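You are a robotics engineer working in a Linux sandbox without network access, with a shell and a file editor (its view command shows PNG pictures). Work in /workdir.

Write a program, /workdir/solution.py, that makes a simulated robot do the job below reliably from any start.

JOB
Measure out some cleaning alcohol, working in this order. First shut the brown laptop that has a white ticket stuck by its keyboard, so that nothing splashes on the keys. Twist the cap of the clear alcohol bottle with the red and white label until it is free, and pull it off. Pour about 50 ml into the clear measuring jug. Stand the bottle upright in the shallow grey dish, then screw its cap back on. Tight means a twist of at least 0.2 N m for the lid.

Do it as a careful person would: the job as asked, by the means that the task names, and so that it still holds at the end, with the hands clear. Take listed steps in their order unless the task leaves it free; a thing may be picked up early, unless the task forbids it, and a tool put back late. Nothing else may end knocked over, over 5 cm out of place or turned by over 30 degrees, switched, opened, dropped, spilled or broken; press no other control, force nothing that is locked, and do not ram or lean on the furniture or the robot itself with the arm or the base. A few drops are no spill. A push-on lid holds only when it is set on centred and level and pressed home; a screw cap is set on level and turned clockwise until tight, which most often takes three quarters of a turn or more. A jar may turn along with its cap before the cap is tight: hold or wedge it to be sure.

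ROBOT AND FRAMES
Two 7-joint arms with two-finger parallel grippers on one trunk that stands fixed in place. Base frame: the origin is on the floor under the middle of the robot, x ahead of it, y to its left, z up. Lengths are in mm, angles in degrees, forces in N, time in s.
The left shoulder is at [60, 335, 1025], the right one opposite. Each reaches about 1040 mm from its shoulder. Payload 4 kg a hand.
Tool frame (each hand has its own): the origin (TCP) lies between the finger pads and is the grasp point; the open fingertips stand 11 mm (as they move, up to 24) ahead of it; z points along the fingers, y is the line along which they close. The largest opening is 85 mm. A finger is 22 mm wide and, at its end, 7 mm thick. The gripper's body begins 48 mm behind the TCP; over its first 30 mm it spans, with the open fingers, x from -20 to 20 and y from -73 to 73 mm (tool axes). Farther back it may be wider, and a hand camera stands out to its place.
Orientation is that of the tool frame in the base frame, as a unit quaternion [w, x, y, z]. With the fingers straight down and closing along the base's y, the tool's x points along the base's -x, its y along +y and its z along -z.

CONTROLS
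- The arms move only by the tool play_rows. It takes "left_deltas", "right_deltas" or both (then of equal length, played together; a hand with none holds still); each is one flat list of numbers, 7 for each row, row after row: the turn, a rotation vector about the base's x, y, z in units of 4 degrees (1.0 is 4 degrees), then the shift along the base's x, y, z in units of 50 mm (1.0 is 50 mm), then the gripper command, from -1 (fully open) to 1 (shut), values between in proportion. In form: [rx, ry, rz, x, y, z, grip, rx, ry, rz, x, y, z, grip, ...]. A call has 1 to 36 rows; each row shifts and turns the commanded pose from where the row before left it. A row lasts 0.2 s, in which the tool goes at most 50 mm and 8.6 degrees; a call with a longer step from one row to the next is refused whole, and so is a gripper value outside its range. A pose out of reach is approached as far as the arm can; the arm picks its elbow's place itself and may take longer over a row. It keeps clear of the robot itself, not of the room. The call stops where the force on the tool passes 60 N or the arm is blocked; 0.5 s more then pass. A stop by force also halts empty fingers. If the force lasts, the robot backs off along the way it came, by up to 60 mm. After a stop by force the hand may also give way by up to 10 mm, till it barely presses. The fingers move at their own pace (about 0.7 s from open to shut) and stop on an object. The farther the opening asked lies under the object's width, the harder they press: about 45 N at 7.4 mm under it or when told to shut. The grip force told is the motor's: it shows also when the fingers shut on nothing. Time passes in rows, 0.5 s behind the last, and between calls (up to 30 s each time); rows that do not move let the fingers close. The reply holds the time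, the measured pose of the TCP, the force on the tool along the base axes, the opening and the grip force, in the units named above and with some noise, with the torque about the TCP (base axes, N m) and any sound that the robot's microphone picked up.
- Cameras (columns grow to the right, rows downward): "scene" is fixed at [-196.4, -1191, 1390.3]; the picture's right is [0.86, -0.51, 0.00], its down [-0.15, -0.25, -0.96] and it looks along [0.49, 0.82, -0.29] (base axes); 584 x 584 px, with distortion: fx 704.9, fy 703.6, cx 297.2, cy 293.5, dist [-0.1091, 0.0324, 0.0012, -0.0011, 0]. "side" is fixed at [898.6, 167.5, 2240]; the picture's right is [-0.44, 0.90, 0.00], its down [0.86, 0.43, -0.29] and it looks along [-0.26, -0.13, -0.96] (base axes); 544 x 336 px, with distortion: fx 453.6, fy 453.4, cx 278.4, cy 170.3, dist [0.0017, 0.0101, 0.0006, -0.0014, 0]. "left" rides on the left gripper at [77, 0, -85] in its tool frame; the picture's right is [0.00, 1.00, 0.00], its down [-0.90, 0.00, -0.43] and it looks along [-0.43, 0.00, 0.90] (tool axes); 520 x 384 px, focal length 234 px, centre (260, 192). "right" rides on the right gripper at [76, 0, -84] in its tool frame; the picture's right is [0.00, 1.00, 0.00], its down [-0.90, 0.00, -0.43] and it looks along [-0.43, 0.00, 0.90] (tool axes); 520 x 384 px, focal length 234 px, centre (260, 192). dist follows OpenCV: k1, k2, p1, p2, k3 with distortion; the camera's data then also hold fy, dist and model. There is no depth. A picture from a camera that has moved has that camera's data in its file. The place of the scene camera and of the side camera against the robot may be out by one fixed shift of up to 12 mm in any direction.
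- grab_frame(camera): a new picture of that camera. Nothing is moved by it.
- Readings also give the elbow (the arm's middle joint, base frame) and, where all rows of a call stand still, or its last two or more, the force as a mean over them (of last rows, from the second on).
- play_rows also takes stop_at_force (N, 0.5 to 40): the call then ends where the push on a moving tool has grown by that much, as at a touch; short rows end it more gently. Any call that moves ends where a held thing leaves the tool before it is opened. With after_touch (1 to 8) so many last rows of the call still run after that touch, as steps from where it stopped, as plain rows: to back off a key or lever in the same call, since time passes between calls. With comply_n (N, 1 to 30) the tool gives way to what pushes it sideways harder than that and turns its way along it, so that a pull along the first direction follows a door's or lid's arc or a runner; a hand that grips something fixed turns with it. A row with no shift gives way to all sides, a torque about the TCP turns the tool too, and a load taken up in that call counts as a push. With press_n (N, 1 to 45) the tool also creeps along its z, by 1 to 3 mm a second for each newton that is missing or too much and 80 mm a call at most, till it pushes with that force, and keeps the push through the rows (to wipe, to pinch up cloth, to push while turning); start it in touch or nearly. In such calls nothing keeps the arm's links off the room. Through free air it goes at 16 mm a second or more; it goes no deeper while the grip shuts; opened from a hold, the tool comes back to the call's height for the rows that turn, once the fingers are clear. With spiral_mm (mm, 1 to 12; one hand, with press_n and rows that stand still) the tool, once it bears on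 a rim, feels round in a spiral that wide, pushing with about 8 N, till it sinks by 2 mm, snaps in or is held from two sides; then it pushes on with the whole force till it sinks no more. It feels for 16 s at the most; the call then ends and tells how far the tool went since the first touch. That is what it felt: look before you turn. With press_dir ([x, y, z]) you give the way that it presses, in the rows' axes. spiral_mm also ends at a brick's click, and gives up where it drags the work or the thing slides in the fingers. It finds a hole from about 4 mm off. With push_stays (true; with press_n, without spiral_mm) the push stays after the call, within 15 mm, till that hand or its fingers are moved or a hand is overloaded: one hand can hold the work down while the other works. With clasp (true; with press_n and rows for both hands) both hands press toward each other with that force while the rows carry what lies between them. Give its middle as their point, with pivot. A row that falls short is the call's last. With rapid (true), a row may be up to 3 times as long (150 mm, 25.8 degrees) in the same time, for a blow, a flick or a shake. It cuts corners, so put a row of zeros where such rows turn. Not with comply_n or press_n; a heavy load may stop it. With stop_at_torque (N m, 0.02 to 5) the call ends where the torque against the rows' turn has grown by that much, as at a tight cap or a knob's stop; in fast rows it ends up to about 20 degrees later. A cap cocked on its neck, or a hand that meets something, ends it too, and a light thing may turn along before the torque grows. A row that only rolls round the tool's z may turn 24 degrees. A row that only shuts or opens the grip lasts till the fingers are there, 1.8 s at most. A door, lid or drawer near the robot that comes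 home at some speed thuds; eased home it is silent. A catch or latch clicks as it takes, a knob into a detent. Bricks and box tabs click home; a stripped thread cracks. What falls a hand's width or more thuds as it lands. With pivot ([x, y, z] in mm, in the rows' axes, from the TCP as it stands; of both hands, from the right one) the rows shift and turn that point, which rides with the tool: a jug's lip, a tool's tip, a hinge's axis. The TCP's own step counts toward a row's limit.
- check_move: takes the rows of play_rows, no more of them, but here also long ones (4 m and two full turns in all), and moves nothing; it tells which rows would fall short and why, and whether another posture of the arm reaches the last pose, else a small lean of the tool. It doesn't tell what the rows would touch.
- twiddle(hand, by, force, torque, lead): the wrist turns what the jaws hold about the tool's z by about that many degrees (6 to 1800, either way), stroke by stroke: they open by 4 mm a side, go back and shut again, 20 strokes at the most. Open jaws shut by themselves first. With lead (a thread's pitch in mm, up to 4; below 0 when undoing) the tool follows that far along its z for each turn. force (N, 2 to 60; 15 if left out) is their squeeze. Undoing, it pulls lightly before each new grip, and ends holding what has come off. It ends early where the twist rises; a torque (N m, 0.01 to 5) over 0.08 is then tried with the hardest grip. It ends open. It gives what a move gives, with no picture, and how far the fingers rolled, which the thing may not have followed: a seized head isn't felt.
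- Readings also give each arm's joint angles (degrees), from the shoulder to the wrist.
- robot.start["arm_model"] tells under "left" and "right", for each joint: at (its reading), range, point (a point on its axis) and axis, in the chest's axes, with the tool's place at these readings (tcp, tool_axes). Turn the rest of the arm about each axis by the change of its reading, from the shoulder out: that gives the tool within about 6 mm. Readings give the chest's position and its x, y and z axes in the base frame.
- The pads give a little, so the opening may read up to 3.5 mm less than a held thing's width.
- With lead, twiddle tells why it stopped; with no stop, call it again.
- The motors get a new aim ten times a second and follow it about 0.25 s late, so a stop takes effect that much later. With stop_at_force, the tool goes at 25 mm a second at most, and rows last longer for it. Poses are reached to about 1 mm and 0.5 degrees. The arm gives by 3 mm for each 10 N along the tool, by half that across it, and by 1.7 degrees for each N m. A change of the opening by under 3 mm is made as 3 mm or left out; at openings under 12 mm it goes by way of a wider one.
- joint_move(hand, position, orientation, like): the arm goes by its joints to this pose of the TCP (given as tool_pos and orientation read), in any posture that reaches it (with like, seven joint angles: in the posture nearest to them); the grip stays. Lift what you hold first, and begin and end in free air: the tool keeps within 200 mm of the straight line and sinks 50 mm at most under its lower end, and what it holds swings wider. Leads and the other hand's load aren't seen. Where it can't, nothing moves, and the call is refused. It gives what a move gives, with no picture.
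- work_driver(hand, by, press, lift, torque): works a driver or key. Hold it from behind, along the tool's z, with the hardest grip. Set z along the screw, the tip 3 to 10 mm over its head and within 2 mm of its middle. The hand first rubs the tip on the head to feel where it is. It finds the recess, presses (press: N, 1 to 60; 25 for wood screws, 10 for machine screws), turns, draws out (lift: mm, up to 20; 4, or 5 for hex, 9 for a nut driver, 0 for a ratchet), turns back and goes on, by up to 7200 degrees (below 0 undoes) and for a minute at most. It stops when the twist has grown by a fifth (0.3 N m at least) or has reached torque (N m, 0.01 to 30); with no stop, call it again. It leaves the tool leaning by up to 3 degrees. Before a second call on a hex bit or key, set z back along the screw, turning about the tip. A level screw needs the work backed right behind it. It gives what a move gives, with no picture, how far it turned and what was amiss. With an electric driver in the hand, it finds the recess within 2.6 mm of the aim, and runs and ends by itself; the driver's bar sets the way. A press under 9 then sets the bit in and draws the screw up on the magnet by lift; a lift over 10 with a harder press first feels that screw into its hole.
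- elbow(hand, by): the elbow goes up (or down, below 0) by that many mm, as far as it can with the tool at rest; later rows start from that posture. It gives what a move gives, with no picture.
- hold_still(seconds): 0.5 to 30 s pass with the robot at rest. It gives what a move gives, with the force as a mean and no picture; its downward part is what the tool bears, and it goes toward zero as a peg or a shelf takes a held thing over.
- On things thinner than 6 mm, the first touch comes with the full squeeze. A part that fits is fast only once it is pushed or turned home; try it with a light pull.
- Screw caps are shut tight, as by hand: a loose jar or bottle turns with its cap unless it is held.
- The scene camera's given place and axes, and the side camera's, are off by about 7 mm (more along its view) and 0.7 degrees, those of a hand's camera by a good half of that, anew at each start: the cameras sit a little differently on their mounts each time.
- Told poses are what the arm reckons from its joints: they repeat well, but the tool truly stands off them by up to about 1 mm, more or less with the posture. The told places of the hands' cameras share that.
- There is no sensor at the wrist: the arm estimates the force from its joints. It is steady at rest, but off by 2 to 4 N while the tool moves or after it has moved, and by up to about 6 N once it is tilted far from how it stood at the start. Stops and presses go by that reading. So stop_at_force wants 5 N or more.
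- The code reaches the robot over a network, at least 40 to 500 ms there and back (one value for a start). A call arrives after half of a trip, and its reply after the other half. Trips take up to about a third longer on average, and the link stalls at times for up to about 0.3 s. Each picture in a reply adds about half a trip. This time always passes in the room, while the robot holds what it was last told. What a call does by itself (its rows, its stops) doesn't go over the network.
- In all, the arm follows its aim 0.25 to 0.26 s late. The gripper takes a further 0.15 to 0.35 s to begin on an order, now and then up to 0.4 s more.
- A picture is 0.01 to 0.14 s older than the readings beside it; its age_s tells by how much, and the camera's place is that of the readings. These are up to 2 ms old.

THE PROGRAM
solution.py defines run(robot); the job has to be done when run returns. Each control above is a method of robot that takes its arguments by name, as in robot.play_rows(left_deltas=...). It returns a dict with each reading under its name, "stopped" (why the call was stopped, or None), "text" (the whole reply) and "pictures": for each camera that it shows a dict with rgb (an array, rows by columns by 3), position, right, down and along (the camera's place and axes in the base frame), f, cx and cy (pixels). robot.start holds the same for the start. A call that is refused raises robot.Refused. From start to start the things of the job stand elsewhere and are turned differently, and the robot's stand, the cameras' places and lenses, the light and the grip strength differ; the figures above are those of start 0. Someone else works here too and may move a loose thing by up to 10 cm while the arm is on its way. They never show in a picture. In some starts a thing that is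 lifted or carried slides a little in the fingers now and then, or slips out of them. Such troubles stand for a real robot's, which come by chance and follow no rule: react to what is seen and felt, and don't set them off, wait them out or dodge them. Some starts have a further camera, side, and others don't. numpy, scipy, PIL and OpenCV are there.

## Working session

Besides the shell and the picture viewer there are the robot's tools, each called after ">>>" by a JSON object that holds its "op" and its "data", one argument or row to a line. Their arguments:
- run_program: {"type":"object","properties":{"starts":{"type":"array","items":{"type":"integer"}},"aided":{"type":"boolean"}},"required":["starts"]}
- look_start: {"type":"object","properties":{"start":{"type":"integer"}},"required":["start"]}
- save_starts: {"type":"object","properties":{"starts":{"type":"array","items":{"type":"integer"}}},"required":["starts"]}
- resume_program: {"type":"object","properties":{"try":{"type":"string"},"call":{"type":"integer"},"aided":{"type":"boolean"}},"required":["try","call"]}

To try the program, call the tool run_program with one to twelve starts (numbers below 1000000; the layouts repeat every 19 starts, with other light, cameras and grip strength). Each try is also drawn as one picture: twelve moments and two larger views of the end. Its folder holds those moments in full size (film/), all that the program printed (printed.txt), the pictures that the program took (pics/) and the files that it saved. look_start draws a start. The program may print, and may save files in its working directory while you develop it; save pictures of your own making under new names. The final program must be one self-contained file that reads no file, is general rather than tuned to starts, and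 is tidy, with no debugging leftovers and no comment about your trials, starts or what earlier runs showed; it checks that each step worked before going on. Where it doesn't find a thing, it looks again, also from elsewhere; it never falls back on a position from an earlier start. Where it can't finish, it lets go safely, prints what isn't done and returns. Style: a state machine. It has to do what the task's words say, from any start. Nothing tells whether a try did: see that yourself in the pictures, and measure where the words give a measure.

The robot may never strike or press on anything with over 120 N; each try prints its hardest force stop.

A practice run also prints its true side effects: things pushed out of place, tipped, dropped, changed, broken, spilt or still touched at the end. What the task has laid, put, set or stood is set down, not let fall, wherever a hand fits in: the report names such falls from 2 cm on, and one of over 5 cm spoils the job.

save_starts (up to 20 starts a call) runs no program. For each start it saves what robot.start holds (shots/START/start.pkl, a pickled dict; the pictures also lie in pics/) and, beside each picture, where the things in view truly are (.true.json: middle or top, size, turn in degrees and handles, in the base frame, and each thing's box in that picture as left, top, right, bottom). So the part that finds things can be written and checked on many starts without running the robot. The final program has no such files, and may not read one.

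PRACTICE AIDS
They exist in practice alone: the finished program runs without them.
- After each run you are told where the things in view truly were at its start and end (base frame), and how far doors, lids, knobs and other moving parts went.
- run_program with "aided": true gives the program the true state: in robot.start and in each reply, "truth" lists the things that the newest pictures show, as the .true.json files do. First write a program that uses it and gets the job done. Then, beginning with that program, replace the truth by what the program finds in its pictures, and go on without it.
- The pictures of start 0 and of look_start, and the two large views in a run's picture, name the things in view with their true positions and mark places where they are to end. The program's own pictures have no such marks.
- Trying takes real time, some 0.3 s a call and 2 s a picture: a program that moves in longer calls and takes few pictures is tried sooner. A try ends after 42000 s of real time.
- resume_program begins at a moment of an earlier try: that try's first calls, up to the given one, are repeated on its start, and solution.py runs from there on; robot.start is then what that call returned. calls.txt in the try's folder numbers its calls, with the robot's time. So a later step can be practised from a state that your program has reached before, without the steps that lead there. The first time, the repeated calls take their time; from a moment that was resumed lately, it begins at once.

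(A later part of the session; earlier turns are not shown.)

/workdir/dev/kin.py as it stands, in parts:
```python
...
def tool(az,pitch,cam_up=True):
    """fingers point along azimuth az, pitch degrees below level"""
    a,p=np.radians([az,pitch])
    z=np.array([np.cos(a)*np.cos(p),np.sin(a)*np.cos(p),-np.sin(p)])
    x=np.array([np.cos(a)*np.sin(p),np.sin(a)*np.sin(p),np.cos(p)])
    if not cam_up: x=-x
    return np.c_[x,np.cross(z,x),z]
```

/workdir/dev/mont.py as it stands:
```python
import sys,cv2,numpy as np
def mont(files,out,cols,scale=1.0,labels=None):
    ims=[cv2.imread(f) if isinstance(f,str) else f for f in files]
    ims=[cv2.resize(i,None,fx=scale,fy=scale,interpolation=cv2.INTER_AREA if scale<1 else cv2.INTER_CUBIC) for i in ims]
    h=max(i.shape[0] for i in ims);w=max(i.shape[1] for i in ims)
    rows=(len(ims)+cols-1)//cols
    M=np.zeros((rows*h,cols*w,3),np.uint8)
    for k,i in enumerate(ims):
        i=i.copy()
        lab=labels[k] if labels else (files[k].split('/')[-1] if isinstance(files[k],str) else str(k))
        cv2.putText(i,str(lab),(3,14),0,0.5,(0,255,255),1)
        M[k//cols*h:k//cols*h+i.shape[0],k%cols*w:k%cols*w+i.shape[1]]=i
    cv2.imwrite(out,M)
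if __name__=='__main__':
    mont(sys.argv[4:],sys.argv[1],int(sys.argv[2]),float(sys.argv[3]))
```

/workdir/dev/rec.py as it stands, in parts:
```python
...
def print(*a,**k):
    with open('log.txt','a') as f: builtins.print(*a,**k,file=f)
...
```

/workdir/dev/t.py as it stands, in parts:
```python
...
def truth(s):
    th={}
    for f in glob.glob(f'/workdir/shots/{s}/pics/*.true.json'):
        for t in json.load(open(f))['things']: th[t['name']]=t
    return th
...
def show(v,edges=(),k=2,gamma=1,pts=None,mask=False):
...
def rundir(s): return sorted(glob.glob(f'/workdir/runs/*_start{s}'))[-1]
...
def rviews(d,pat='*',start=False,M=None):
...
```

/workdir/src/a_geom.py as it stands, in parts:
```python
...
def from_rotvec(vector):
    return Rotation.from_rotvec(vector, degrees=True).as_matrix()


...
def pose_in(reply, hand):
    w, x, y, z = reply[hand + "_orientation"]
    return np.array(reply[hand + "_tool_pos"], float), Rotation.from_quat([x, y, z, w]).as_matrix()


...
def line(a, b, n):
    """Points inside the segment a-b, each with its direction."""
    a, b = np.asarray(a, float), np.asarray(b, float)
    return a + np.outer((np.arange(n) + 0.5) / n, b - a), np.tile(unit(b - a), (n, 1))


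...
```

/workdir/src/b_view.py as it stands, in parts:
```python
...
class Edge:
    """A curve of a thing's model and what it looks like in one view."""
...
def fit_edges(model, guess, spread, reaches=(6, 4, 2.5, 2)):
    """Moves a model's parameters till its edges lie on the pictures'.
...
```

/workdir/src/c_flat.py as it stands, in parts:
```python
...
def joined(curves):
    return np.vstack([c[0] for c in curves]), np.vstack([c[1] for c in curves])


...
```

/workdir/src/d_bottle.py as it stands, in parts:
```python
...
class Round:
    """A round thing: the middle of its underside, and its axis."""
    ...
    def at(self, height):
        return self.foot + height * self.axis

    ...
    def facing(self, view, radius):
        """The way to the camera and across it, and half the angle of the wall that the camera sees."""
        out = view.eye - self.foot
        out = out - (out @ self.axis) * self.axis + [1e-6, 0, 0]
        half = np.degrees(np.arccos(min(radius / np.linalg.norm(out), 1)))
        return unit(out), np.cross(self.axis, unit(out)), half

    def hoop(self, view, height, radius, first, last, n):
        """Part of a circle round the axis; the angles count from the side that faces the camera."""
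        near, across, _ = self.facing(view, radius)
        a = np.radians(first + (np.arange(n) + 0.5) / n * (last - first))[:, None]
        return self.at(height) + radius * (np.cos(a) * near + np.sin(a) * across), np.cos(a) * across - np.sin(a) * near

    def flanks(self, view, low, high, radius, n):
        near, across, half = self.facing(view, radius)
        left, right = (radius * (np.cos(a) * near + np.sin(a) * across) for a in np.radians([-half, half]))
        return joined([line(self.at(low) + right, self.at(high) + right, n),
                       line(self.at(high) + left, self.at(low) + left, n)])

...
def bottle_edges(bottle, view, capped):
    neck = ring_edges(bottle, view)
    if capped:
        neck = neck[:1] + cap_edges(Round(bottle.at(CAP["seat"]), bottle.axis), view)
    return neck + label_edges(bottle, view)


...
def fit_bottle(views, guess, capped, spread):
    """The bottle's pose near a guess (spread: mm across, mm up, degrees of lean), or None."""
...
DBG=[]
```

>>> {"op": "run_program", "data": {
  "starts": [120,121,122,123],
  "aided": true
}}

```text
start 120: the program ran to its end; ended at 143 s after 63 calls; force stops 0; side effects: alcohol bottle is still touched; alcohol bottle/cap is still touched; picture: runs/011_start120/film.png
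truly, at the start (base frame, mm): ticketed laptop lid middle [859.0, 294.0, 914.0], turned to 70.0 degrees (shut 0.0, open 112.0); alcohol bottle middle [546.0, -43.0, 844.0], turned 178.0 degrees; measuring jug middle [722.0, -329.0, 832.0], turned 18.0 degrees; parts dish middle [800.0, -70.0, 766.0], turned 90.0 degrees; lid middle [546.0, -43.0, 923.0], turned 178.0 degrees
truly, at the end (base frame, mm): ticketed laptop lid middle [768.0, 292.0, 786.0], turned to -0.0 degrees (shut 0.0, open 112.0); alcohol bottle middle [547.0, -44.0, 845.0], turned -180.0 degrees; measuring jug middle [722.0, -329.0, 832.0], turned 18.0 degrees; parts dish middle [800.0, -70.0, 766.0], turned 90.0 degrees; lid middle [548.0, -55.0, 968.0], turned 177.0 degrees; charger lead middle [851.0, -244.0, 763.0]; ticketed laptop middle [770.0, 292.0, 770.0], turned -89.0 degrees; mains lead middle [950.0, -171.0, 771.0]
truly, parts that move: ticketed laptop lid turns from 0 (shut) to 112 (open) degrees: 70 at the start, -0 to 70 on the way, -0 at the end; ticketed laptop power button slides from 0 (shut) to 2 (open) mm: -0 at the start, -0 to -0 on the way, -0 at the end; ticketed laptop test button slides from 0 (shut) to 2 (open) mm: -0 at the start, -0 to -0 on the way, -0 at the end; right desk top drawer slides from 0 (shut) to 430 (open) mm: 0 at the start, 0 to 0 on the way, 0 at the end; right desk second drawer slides from 0 (shut) to 430 (open) mm: 0 at the start, 0 to 0 on the way, 0 at the end

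start 121: the program ran to its end; ended at 140 s after 63 calls; force stops 0; side effects: alcohol bottle is still touched; alcohol bottle/cap is still touched; picture: runs/011_start121/film.png
truly, at the start (base frame, mm): ticketed laptop lid middle [859.0, 244.0, 914.0], turned to 70.0 degrees (shut 0.0, open 112.0); alcohol bottle middle [698.0, -58.0, 844.0], turned -165.0 degrees; measuring jug middle [542.0, -159.0, 832.0], turned -105.0 degrees; parts dish middle [800.0, -120.0, 766.0], turned 90.0 degrees; lid middle [698.0, -58.0, 923.0], turned -165.0 degrees
truly, at the end (base frame, mm): ticketed laptop lid middle [768.0, 242.0, 786.0], turned to -0.0 degrees (shut 0.0, open 112.0); alcohol bottle middle [699.0, -57.0, 844.0], turned -165.0 degrees; measuring jug middle [542.0, -159.0, 832.0], turned -105.0 degrees; parts dish middle [800.0, -120.0, 766.0], turned 90.0 degrees; lid middle [699.0, -45.0, 967.0], turned -165.0 degrees; ticketed laptop test button middle [879.0, 91.0, 781.0], slid to -0.0 (shut 0.0, open 2.0); charger lead middle [849.0, -300.0, 763.0]; mains lead middle [952.0, -220.0, 772.0]; ticketed laptop middle [770.0, 242.0, 770.0], turned -89.0 degrees; laptop charger middle [900.0, -400.0, 775.0], turned 0.0 degrees; loose mains plug middle [1064.0, -241.0, 767.0], turned -33.0 degrees
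truly, parts that move: ticketed laptop lid turns from 0 (shut) to 112 (open) degrees: 70 at the start, -0 to 70 on the way, -0 at the end; ticketed laptop power button slides from 0 (shut) to 2 (open) mm: -0 at the start, -0 to -0 on the way, -0 at the end; ticketed laptop test button slides from 0 (shut) to 2 (open) mm: -0 at the start, -0 to -0 on the way, -0 at the end; right desk top drawer slides from 0 (shut) to 430 (open) mm: 0 at the start, 0 to 0 on the way, 0 at the end; right desk second drawer slides from 0 (shut) to 430 (open) mm: 0 at the start, 0 to 0 on the way, 0 at the end

start 122: the program ran to its end; ended at 143 s after 63 calls; force stops 0; side effects: alcohol bottle is still touched; alcohol bottle/cap is still touched; picture: runs/011_start122/film.png
truly, at the start (base frame, mm): ticketed laptop lid middle [809.0, 344.0, 914.0], turned to 70.0 degrees (shut 0.0, open 112.0); alcohol bottle middle [493.0, 25.0, 844.0], turned 3.0 degrees; measuring jug middle [563.0, -182.0, 832.0], turned 139.0 degrees; parts dish middle [750.0, -20.0, 766.0], turned 90.0 degrees; lid middle [493.0, 25.0, 923.0], turned 3.0 degrees
truly, at the end (base frame, mm): ticketed laptop lid middle [718.0, 342.0, 786.0], turned to -0.0 degrees (shut 0.0, open 112.0); alcohol bottle middle [493.0, 23.0, 845.0], turned 4.0 degrees; measuring jug middle [563.0, -182.0, 832.0], turned 139.0 degrees; parts dish middle [750.0, -20.0, 766.0], turned 90.0 degrees; lid middle [496.0, 13.0, 967.0], turned 4.0 degrees; charger lead middle [799.0, -200.0, 763.0]; ticketed laptop middle [720.0, 342.0, 770.0], turned -89.0 degrees; mains lead middle [902.0, -120.0, 772.0]
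truly, parts that move: ticketed laptop lid turns from 0 (shut) to 112 (open) degrees: 70 at the start, -0 to 70 on the way, -0 at the end; ticketed laptop power button slides from 0 (shut) to 2 (open) mm: -0 at the start, -0 to -0 on the way, -0 at the end; right desk top drawer slides from 0 (shut) to 430 (open) mm: 0 at the start, 0 to 0 on the way, 0 at the end; right desk second drawer slides from 0 (shut) to 430 (open) mm: 0 at the start, 0 to 0 on the way, 0 at the end

start 123: the program ran to its end; ended at 148 s after 63 calls; force stops 0; side effects: alcohol bottle is still touched; alcohol bottle/cap is still touched; picture: runs/011_start123/film.png
truly, at the start (base frame, mm): ticketed laptop lid middle [809.0, 144.0, 914.0], turned to 70.0 degrees (shut 0.0, open 112.0); alcohol bottle middle [650.0, -240.0, 844.0], turned -27.0 degrees; measuring jug middle [554.0, -415.0, 832.0], turned -24.0 degrees; parts dish middle [750.0, -220.0, 766.0], turned 90.0 degrees
truly, at the end (base frame, mm): ticketed laptop lid middle [718.0, 142.0, 786.0], turned to -0.0 degrees (shut 0.0, open 112.0); alcohol bottle middle [650.0, -242.0, 845.0], turned -26.0 degrees; measuring jug middle [554.0, -415.0, 832.0], turned -24.0 degrees; parts dish middle [750.0, -220.0, 766.0], turned 90.0 degrees; lid middle [648.0, -257.0, 966.0], turned -82.0 degrees; charger lead middle [799.0, -400.0, 763.0]; mains lead middle [902.0, -320.0, 772.0]; laptop charger middle [850.0, -500.0, 775.0], turned 0.0 degrees; loose mains plug middle [1014.0, -341.0, 767.0], turned -33.0 degrees; ticketed laptop middle [720.0, 142.0, 770.0], turned -89.0 degrees; charger tip middle [989.0, -460.0, 765.0], turned 11.0 degrees
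truly, parts that move: ticketed laptop lid turns from 0 (shut) to 112 (open) degrees: 70 at the start, -0 to 70 on the way, -0 at the end; ticketed laptop power button slides from 0 (shut) to 2 (open) mm: -0 at the start, -0 to -0 on the way, -0 at the end; ticketed laptop test button slides from 0 (shut) to 2 (open) mm: -0 at the start, -0 to -0 on the way, -0 at the end; right desk top drawer slides from 0 (shut) to 430 (open) mm: 0 at the start, 0 to 0 on the way, 0 at the end; right desk second drawer slides from 0 (shut) to 430 (open) mm: 0 at the start, 0 to 0 on the way, 0 at the end
```

```bash
cd /workdir; for d in runs/011_*; do echo $d; cat $d/log.txt; done
```

```text
runs/011_start120
> survey t 24.0 real 73 bottle err [ 0.1 -1.1  0.9] []
   [play_rows] stopped in row 15 (left hand): force
lid 0.5259922262713417 1.0
> shut_lid t 56.0 real 147 bottle err [ 0.1 -1.1  0.9] []
held -70.0 [-77.4  -1.7  15.3] [ 1.   0.  -0.2] 154.9999999999999 60.1
> take_bottle t 77.0 real 189 bottle err [ 1.8  1.7 -0.2] [0.92, 0.8, 0.67, 0.65]
strokes -14.395520883127372 75.60447911687262 offset [-0.3  1.5 -0.1]
turned 90.0 155.79999999999984 [-75.9  -0.   17.4] 29.6
turned 180.0 157.09999999999977 [-78.2  -1.1  15.9] 29.1
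turned 270.0 158.2999999999997 [-78.5  -0.9  14.4] 29.6
turned 360.0 158.89999999999966 [-78.2  -1.3  12.6] 29.6
off 154.6999999999999 29.6
> uncap t 142.8 real 422 bottle err [-0.6  5.2 -0.2] [0.71, 0.5, 0.53, 0.5, 0.74]
runs/011_start121
> survey t 23.6 real 65 bottle err [ 1.5 -1.8  0.5] []
   [play_rows] stopped in row 15 (left hand): force
lid 0.5163632628533605 0.0
> shut_lid t 56.1 real 142 bottle err [ 1.5 -1.8  0.5] []
held -75.0 [-78.5   0.4  16.1] [ 1.   0.  -0.2] 154.8999999999999 61.5
> take_bottle t 76.2 real 184 bottle err [-1.3  1.4 -0.3] [0.96, 0.88, 0.77, 0.81]
strokes -21.802936039532725 68.19706396046728 offset [-0.1  1.2 -0.3]
turned 90.0 155.89999999999984 [-78.6  -0.   16.1] 29.5
turned 180.0 156.6999999999998 [-76.   -1.2  20.2] 29.2
turned 270.0 157.49999999999974 [-74.5  -2.   22.9] 29.5
turned 360.0 157.59999999999974 [-75.3  -0.1  22. ] 29.5
off 157.59999999999974 29.5
> uncap t 139.3 real 397 bottle err [-1.6 -0.8 -0.3] [0.6, 0.62, 0.56, 0.56, 0.77]
runs/011_start122
> survey t 17.7 real 53 bottle err [ 2.8 -2.5  2.7] []
   [play_rows] stopped in row 16 (left hand): force
lid -2.1309384652058725 0.0
> shut_lid t 50.7 real 130 bottle err [ 2.8 -2.5  2.7] []
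held -70.0 [-78.9   2.1  17.4] [ 1.  -0.  -0.2] 154.9999999999999 59.6
> take_bottle t 73.8 real 185 bottle err [-3.2 -0.3 -0.1] [0.97, 0.99, 0.83, 0.82]
strokes -5.481560251287625 84.51843974871238 offset [ 1.3  1.7 -0.2]
turned 90.0 155.99999999999983 [-79.    2.3  17. ] 29.6
turned 180.0 157.09999999999977 [-79.3   2.1  16.7] 29.2
turned 270.0 158.4999999999997 [-79.7   1.5  16.5] 29.6
turned 360.0 158.99999999999966 [-79.6   1.7  16.1] 29.2
off 154.5999999999999 29.2
> uncap t 142.4 real 426 bottle err [-3.2  1.8 -0.6] [0.71, 0.71, 0.59, 0.62, 0.78]
runs/011_start123
> survey t 26.3 real 73 bottle err [-2.3  0.8  4.4] []
   [play_rows] stopped in row 16 (left hand): force
lid -3.171615335050774 0.0
> shut_lid t 56.8 real 146 bottle err [-2.3  0.8  4.4] []
held -70.0 [-78.4  -2.4  17.7] [ 1.   0.  -0.2] 154.9999999999999 59.6
> take_bottle t 79.2 real 190 bottle err [ 2.2  1.9 -0.2] [0.96, 0.96, 0.82, 0.68]
strokes -31.248838055405948 58.75116194459405 offset [ 0.   1.  -0.2]
turned 90.0 156.19999999999982 [-79.1   1.   18.8] 29.2
turned 180.0 157.49999999999974 [-79.2   1.2  17.7] 29.2
turned 270.0 158.2999999999997 [-79.2   1.4  16.5] 29.2
turned 360.0 158.59999999999968 [-79.3  -0.2  15.8] 29.6
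off 153.99999999999994 29.6
> uncap t 147.2 real 434 bottle err [-2.   3.5 -1.1] [0.63, 0.58, 0.62, 0.59, 0.65]
```

```bash
cd /workdir; cat > /tmp/a.py <<'EOF'
exec(open('/workdir/dev/t.py').read())
ims=[]
for s in (120,121,123):
    V=rviews(rundir(s)); 
    if s==120: print([v.name for v in V])
    for v in V[5:]:
        if s==120: print(v.name,v.truth['alcohol bottle']['centre'],v.truth['lid']['centre'],pose_in(v.last,'right')[0])
    for k,cp in ((8,True),(12,True),(-1,False)):
        v=V[k]; c=np.array(v.truth['alcohol bottle']['centre'])-[0,0,84]
        b=fit_bottle([v],Round(c),cp,(2,3,2)); print(v.name,b.foot-c,b.axis,DBG[-1])
        ims.append(show(v,bottle_edges(b,v,cp),k=2)[:,200:840])
mont(ims,'/workdir/view/a.png',3,0.9)
EOF
python3 /tmp/a.py
```

```text
['001_survey_left', '002_survey_right', '003_survey_right', '004_shut_lid_left', '005_shut_lid_right', '006_take_bottle_left', '007_take_bottle_left', '008_take_bottle_left', '009_take_bottle_left', '010_uncap_right', '011_uncap_left', '012_uncap_left', '013_uncap_left', '014_uncap_left', '015_uncap_right', '016_uncap_left']
006_take_bottle_left [546.0, -43.0, 844.0] [546.0, -43.0, 923.0] [ 429.8 -129.8 1129.4]
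007_take_bottle_left [546.0, -43.0, 844.0] [546.0, -43.0, 923.0] [ 429.8 -129.8 1129.4]
008_take_bottle_left [546.0, -43.0, 844.0] [546.0, -43.0, 923.0] [ 429.8 -129.8 1129.4]
009_take_bottle_left [546.0, -43.0, 844.0] [546.0, -43.0, 924.0] [ 429.8 -129.8 1129.4]
010_uncap_right [546.0, -43.0, 844.0] [546.0, -43.0, 924.0] [542.5 -43.8 980.2]
011_uncap_left [547.0, -44.0, 844.0] [547.0, -44.0, 925.0] [545.6 -49.8 941.1]
012_uncap_left [546.0, -43.0, 844.0] [546.0, -43.0, 926.0] [545.3 -47.9 942.7]
013_uncap_left [546.0, -45.0, 844.0] [547.0, -46.0, 927.0] [546.2 -50.7 943. ]
014_uncap_left [546.0, -46.0, 845.0] [547.0, -49.0, 928.0] [546.2 -54.3 944.1]
015_uncap_right [547.0, -44.0, 845.0] [548.0, -55.0, 968.0] [546.8 -59.1 984.6]
016_uncap_left [547.0, -44.0, 845.0] [548.0, -55.0, 968.0] [546.8 -59.1 984.6]
009_take_bottle_left [ 1.89  1.88 -0.13] [ 0.   -0.02  1.  ] 0.6416666666666666
013_uncap_left [ 0.97  3.45 -0.51] [ 0.01 -0.05  1.  ] 0.516260162601626
016_uncap_left [-0.66  5.05 -0.22] [ 0.03 -0.06  1.  ] 0.7511512867524228
009_take_bottle_left [-1.37  1.26 -0.29] [ 0.01 -0.02  1.  ] 0.8409100559621299
013_uncap_left [ 3.06 -5.21  2.06] [-0.03  0.05  1.  ] 0.6
016_uncap_left [-1.51 -1.   -0.47] [0.01 0.   1.  ] 0.8205128205128206
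009_take_bottle_left [-2.    0.82 -0.11] [ 0.02 -0.01  1.  ] 0.6774193548387096
013_uncap_left [-0.61  2.24 -0.95] [ 0.02 -0.05  1.  ] 0.6249823907863639
016_uncap_left [-1.79  3.48 -1.09] [ 0.02 -0.06  1.  ] 0.6517801361116476
```

View /workdir/view/a.png

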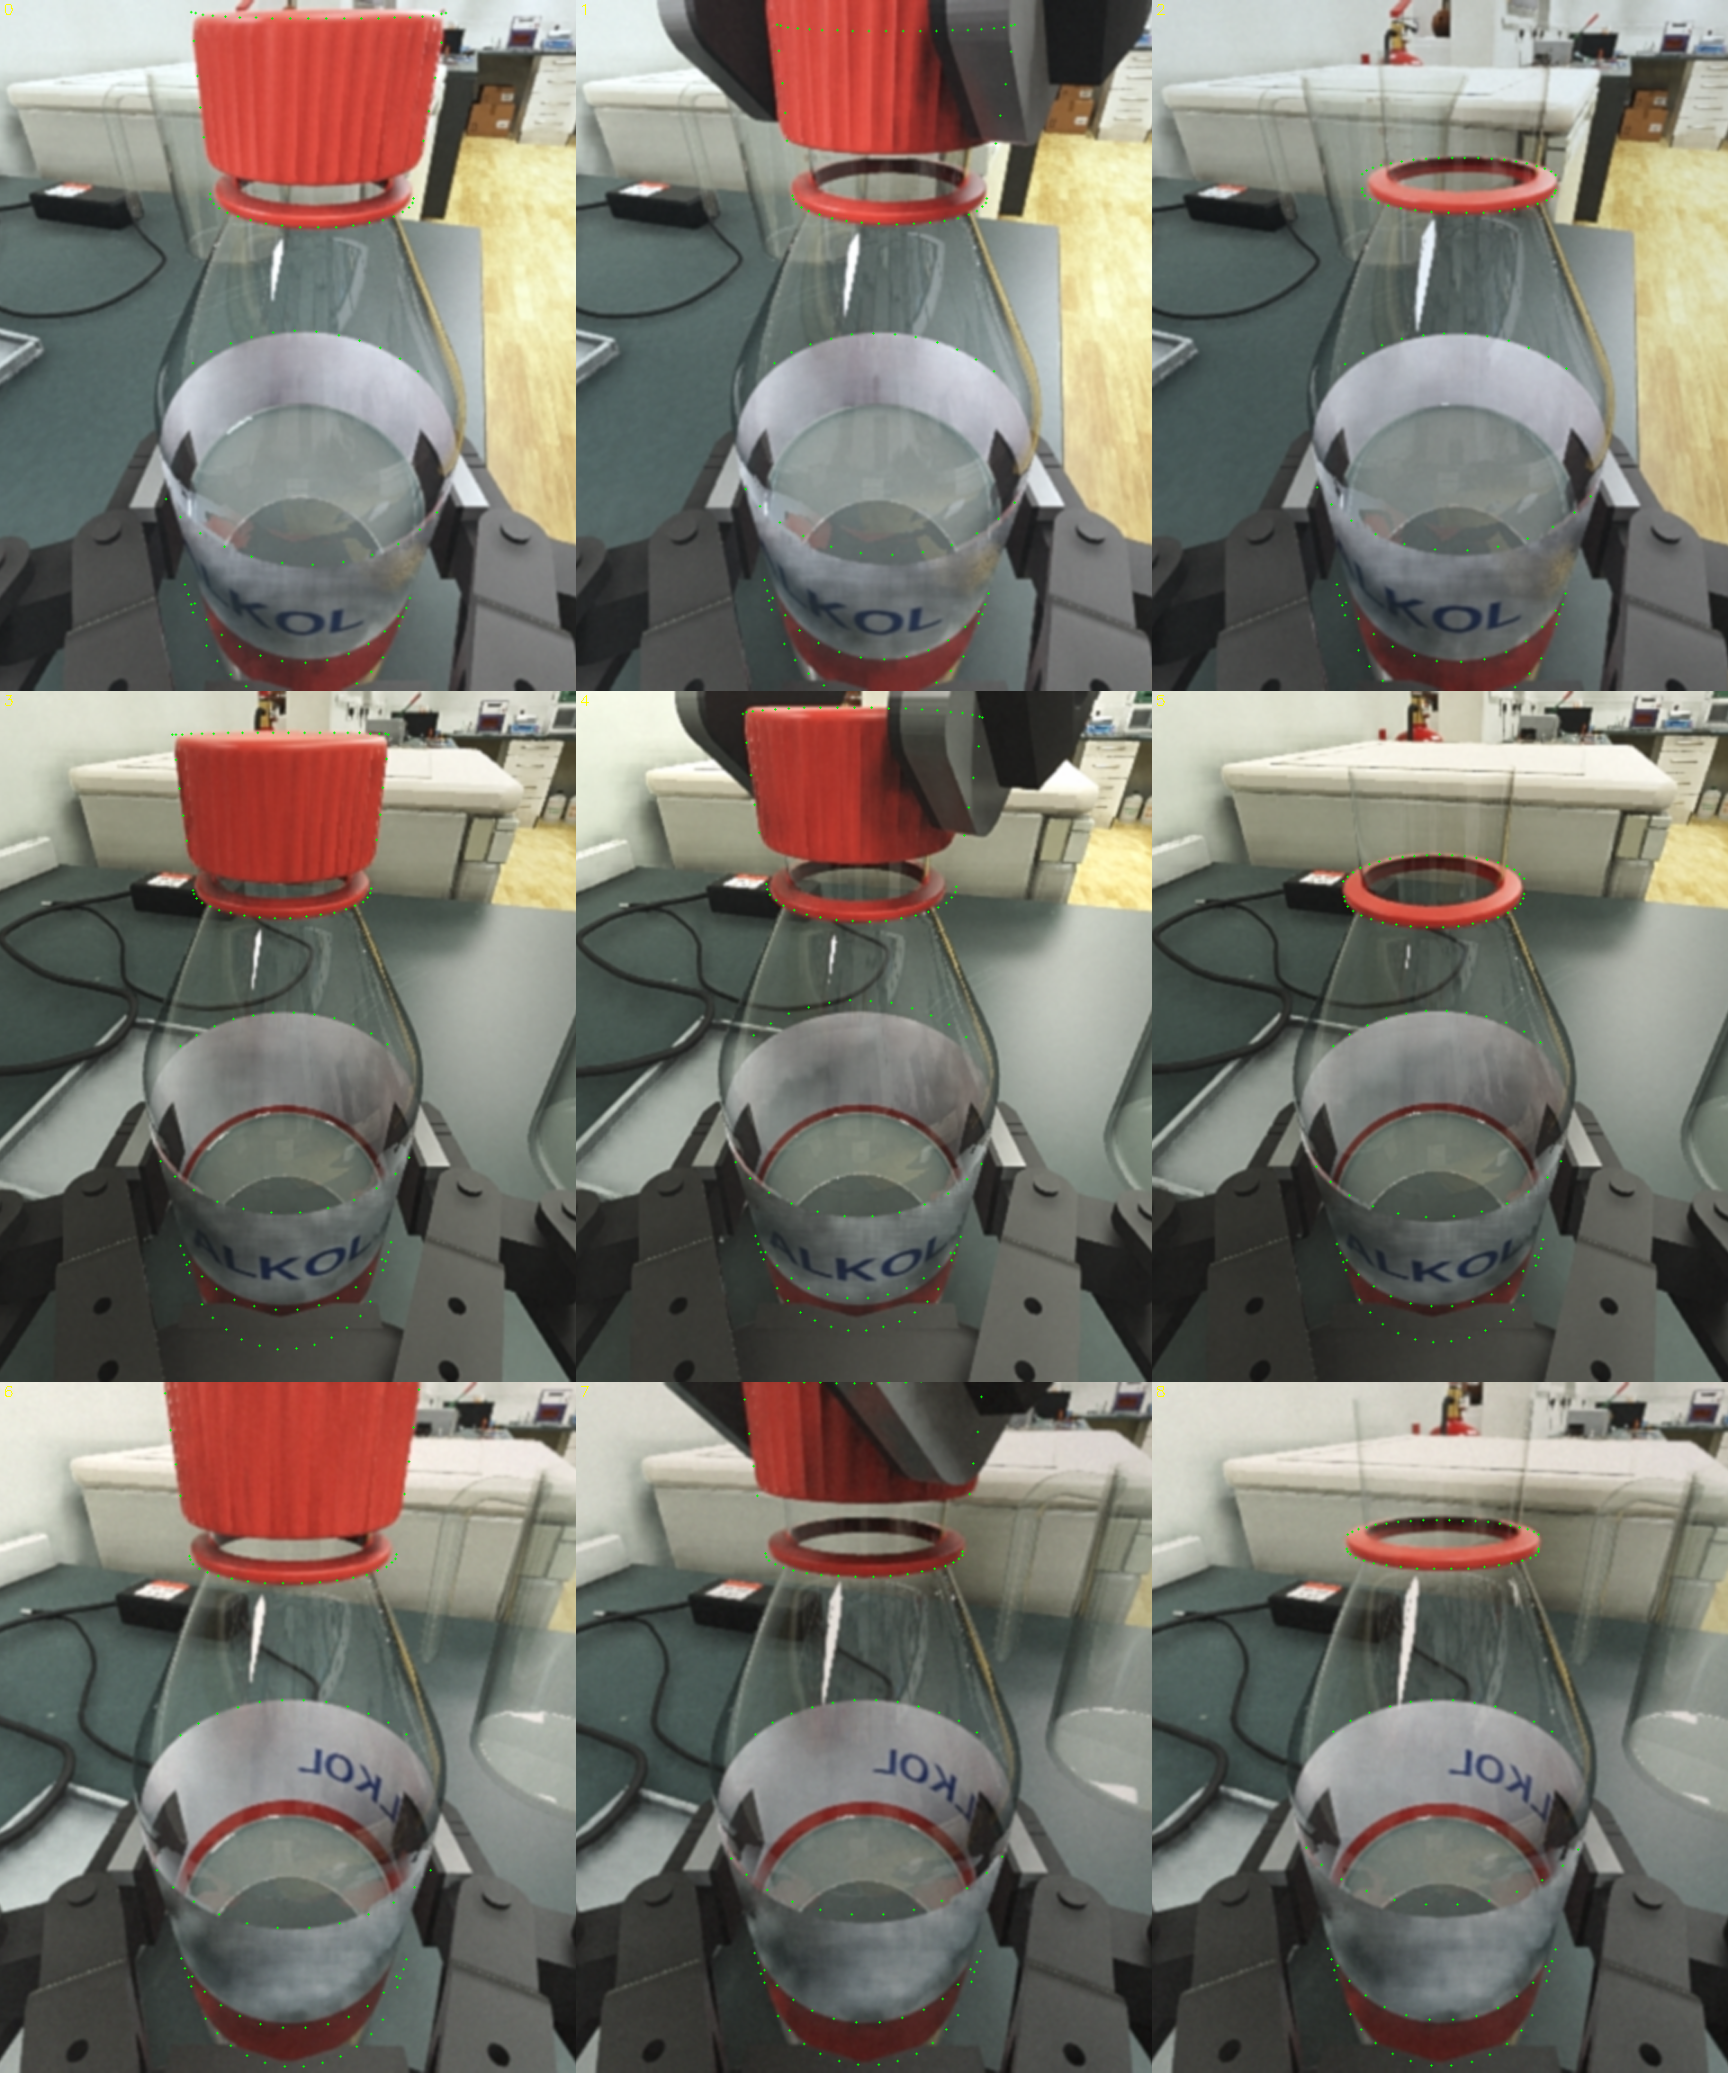

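```bash
cd /workdir; cat > dev/cal.py <<'EOF'
exec(open('/workdir/dev/t.py').read())
import copy
S=[int(a) for a in sys.argv[1:]]
D={s:[v for v in rviews(rundir(s),'*take_bottle*')][:3] for s in S}
names='rb zb rw zw rl zl rr zr rc zt bx by bz'.split()
g0=np.array([31.5,36.5,31.5,62,32,103,15,150,15,171,0,0,0]); gs=np.array([2,3,2,3,2,3,1,2,.3,.3,2,2,2.])
def model(p):
    rb,zb,rw,zw,rl,zl,rr,zr,rc,zt=p[:10]; E=[]
    for i,s in enumerate(S):
        q=p[13+8*i:21+8*i]
        c=np.array(D[s][0].truth['alcohol bottle']['centre'])-[0,0,84]+[q[6],q[7],0]; b=Round(c)
        for v0 in D[s]:
            v=v0.twin; Q=from_rotvec(v0.tool[1]@q[:3]); pad=v0.tool[0]+v0.tool[1]@[10,0,-8]
            v.eye=pad+Q@(v0.eye-pad)+v0.tool[1]@(q[3:6]+p[10:13]); v.axes=v0.axes@Q.T
            h=.92*b.facing(v,32)[2]; hc=b.facing(v,15)[2]
            near,across,half=b.facing(v,rb); fl=[]
            for a in np.radians([-half,half]):
                d=np.cos(a)*near+np.sin(a)*across; A,B=b.at(zb+2)+rb*d,b.at(zw-2)+rw*d; fl.append(line(B,A,5) if a<0 else line(A,B,5))
            E+=[Edge(v,b.hoop(v,zb,rb,-h,h,16),'red','fall'),Edge(v,b.hoop(v,zw,rw,-h,h,16),'red','rise'),Edge(v,joined(fl),'red','fall'),
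                Edge(v,b.hoop(v,zl,rl,-h,h,16),'light','step'),Edge(v,b.hoop(v,zl,rl,85,275,24),'light','step'),
                Edge(v,b.hoop(v,zr,rr,-hc,hc,20),'red','fall'),Edge(v,b.flanks(v,157,169,rc,6),'red','fall'),Edge(v,b.hoop(v,zt,rc,130,230,8),'red','fall')]
    return E
for s in S:
    for v in D[s]: v.twin=copy.copy(v)
p,sh=fit_edges(model,np.concatenate([g0,np.zeros(8*len(S))]),np.concatenate([gs,np.tile([.3,.3,.3,.4,.4,.4,.3,.3],len(S))]),(6,4,3,2,1.5))
print(dict(zip(names,p[:13].round(2).tolist()))); print(p[13:].reshape(-1,8)); print(sh.reshape(len(S),3,8).mean(0))
E=model(p)
mont([show(v.twin,E,k=2)[:,200:840] for s in S[:2] for v in D[s]],'/workdir/view/a.png',3,0.9)
EOF
time python3 dev/cal.py 120 121 122 123
```

```text
{'rb': 32.68, 'zb': 34.34, 'rw': 32.42, 'zw': 60.2, 'rl': 32.49, 'zl': 101.59, 'rr': 14.85, 'zr': 150.07, 'rc': 14.95, 'zt': 171.04, 'bx': -0.1, 'by': 0.12, 'bz': -1.65}
[[ 0.35  0.47  0.39 -0.3   0.45  0.01  0.24  0.11]
 [ 0.06  0.22 -0.19  0.26  0.02 -0.15  0.03 -0.06]
 [ 0.2  -0.1  -0.16  0.01 -0.41  0.1  -0.24 -0.03]
 [ 0.26 -0.12 -0.05  0.02 -0.06 -0.03 -0.01 -0.04]]
[[1.   0.88 0.77 0.91 0.91 0.99 0.92 0.94]
 [1.   0.91 0.75 0.83 0.93 1.   1.   0.59]
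 [0.5  0.73 0.61 0.69 0.97 1.   0.98 0.31]]
real	0m19.037s
user	0m18.445s
sys	0m0.289s
```

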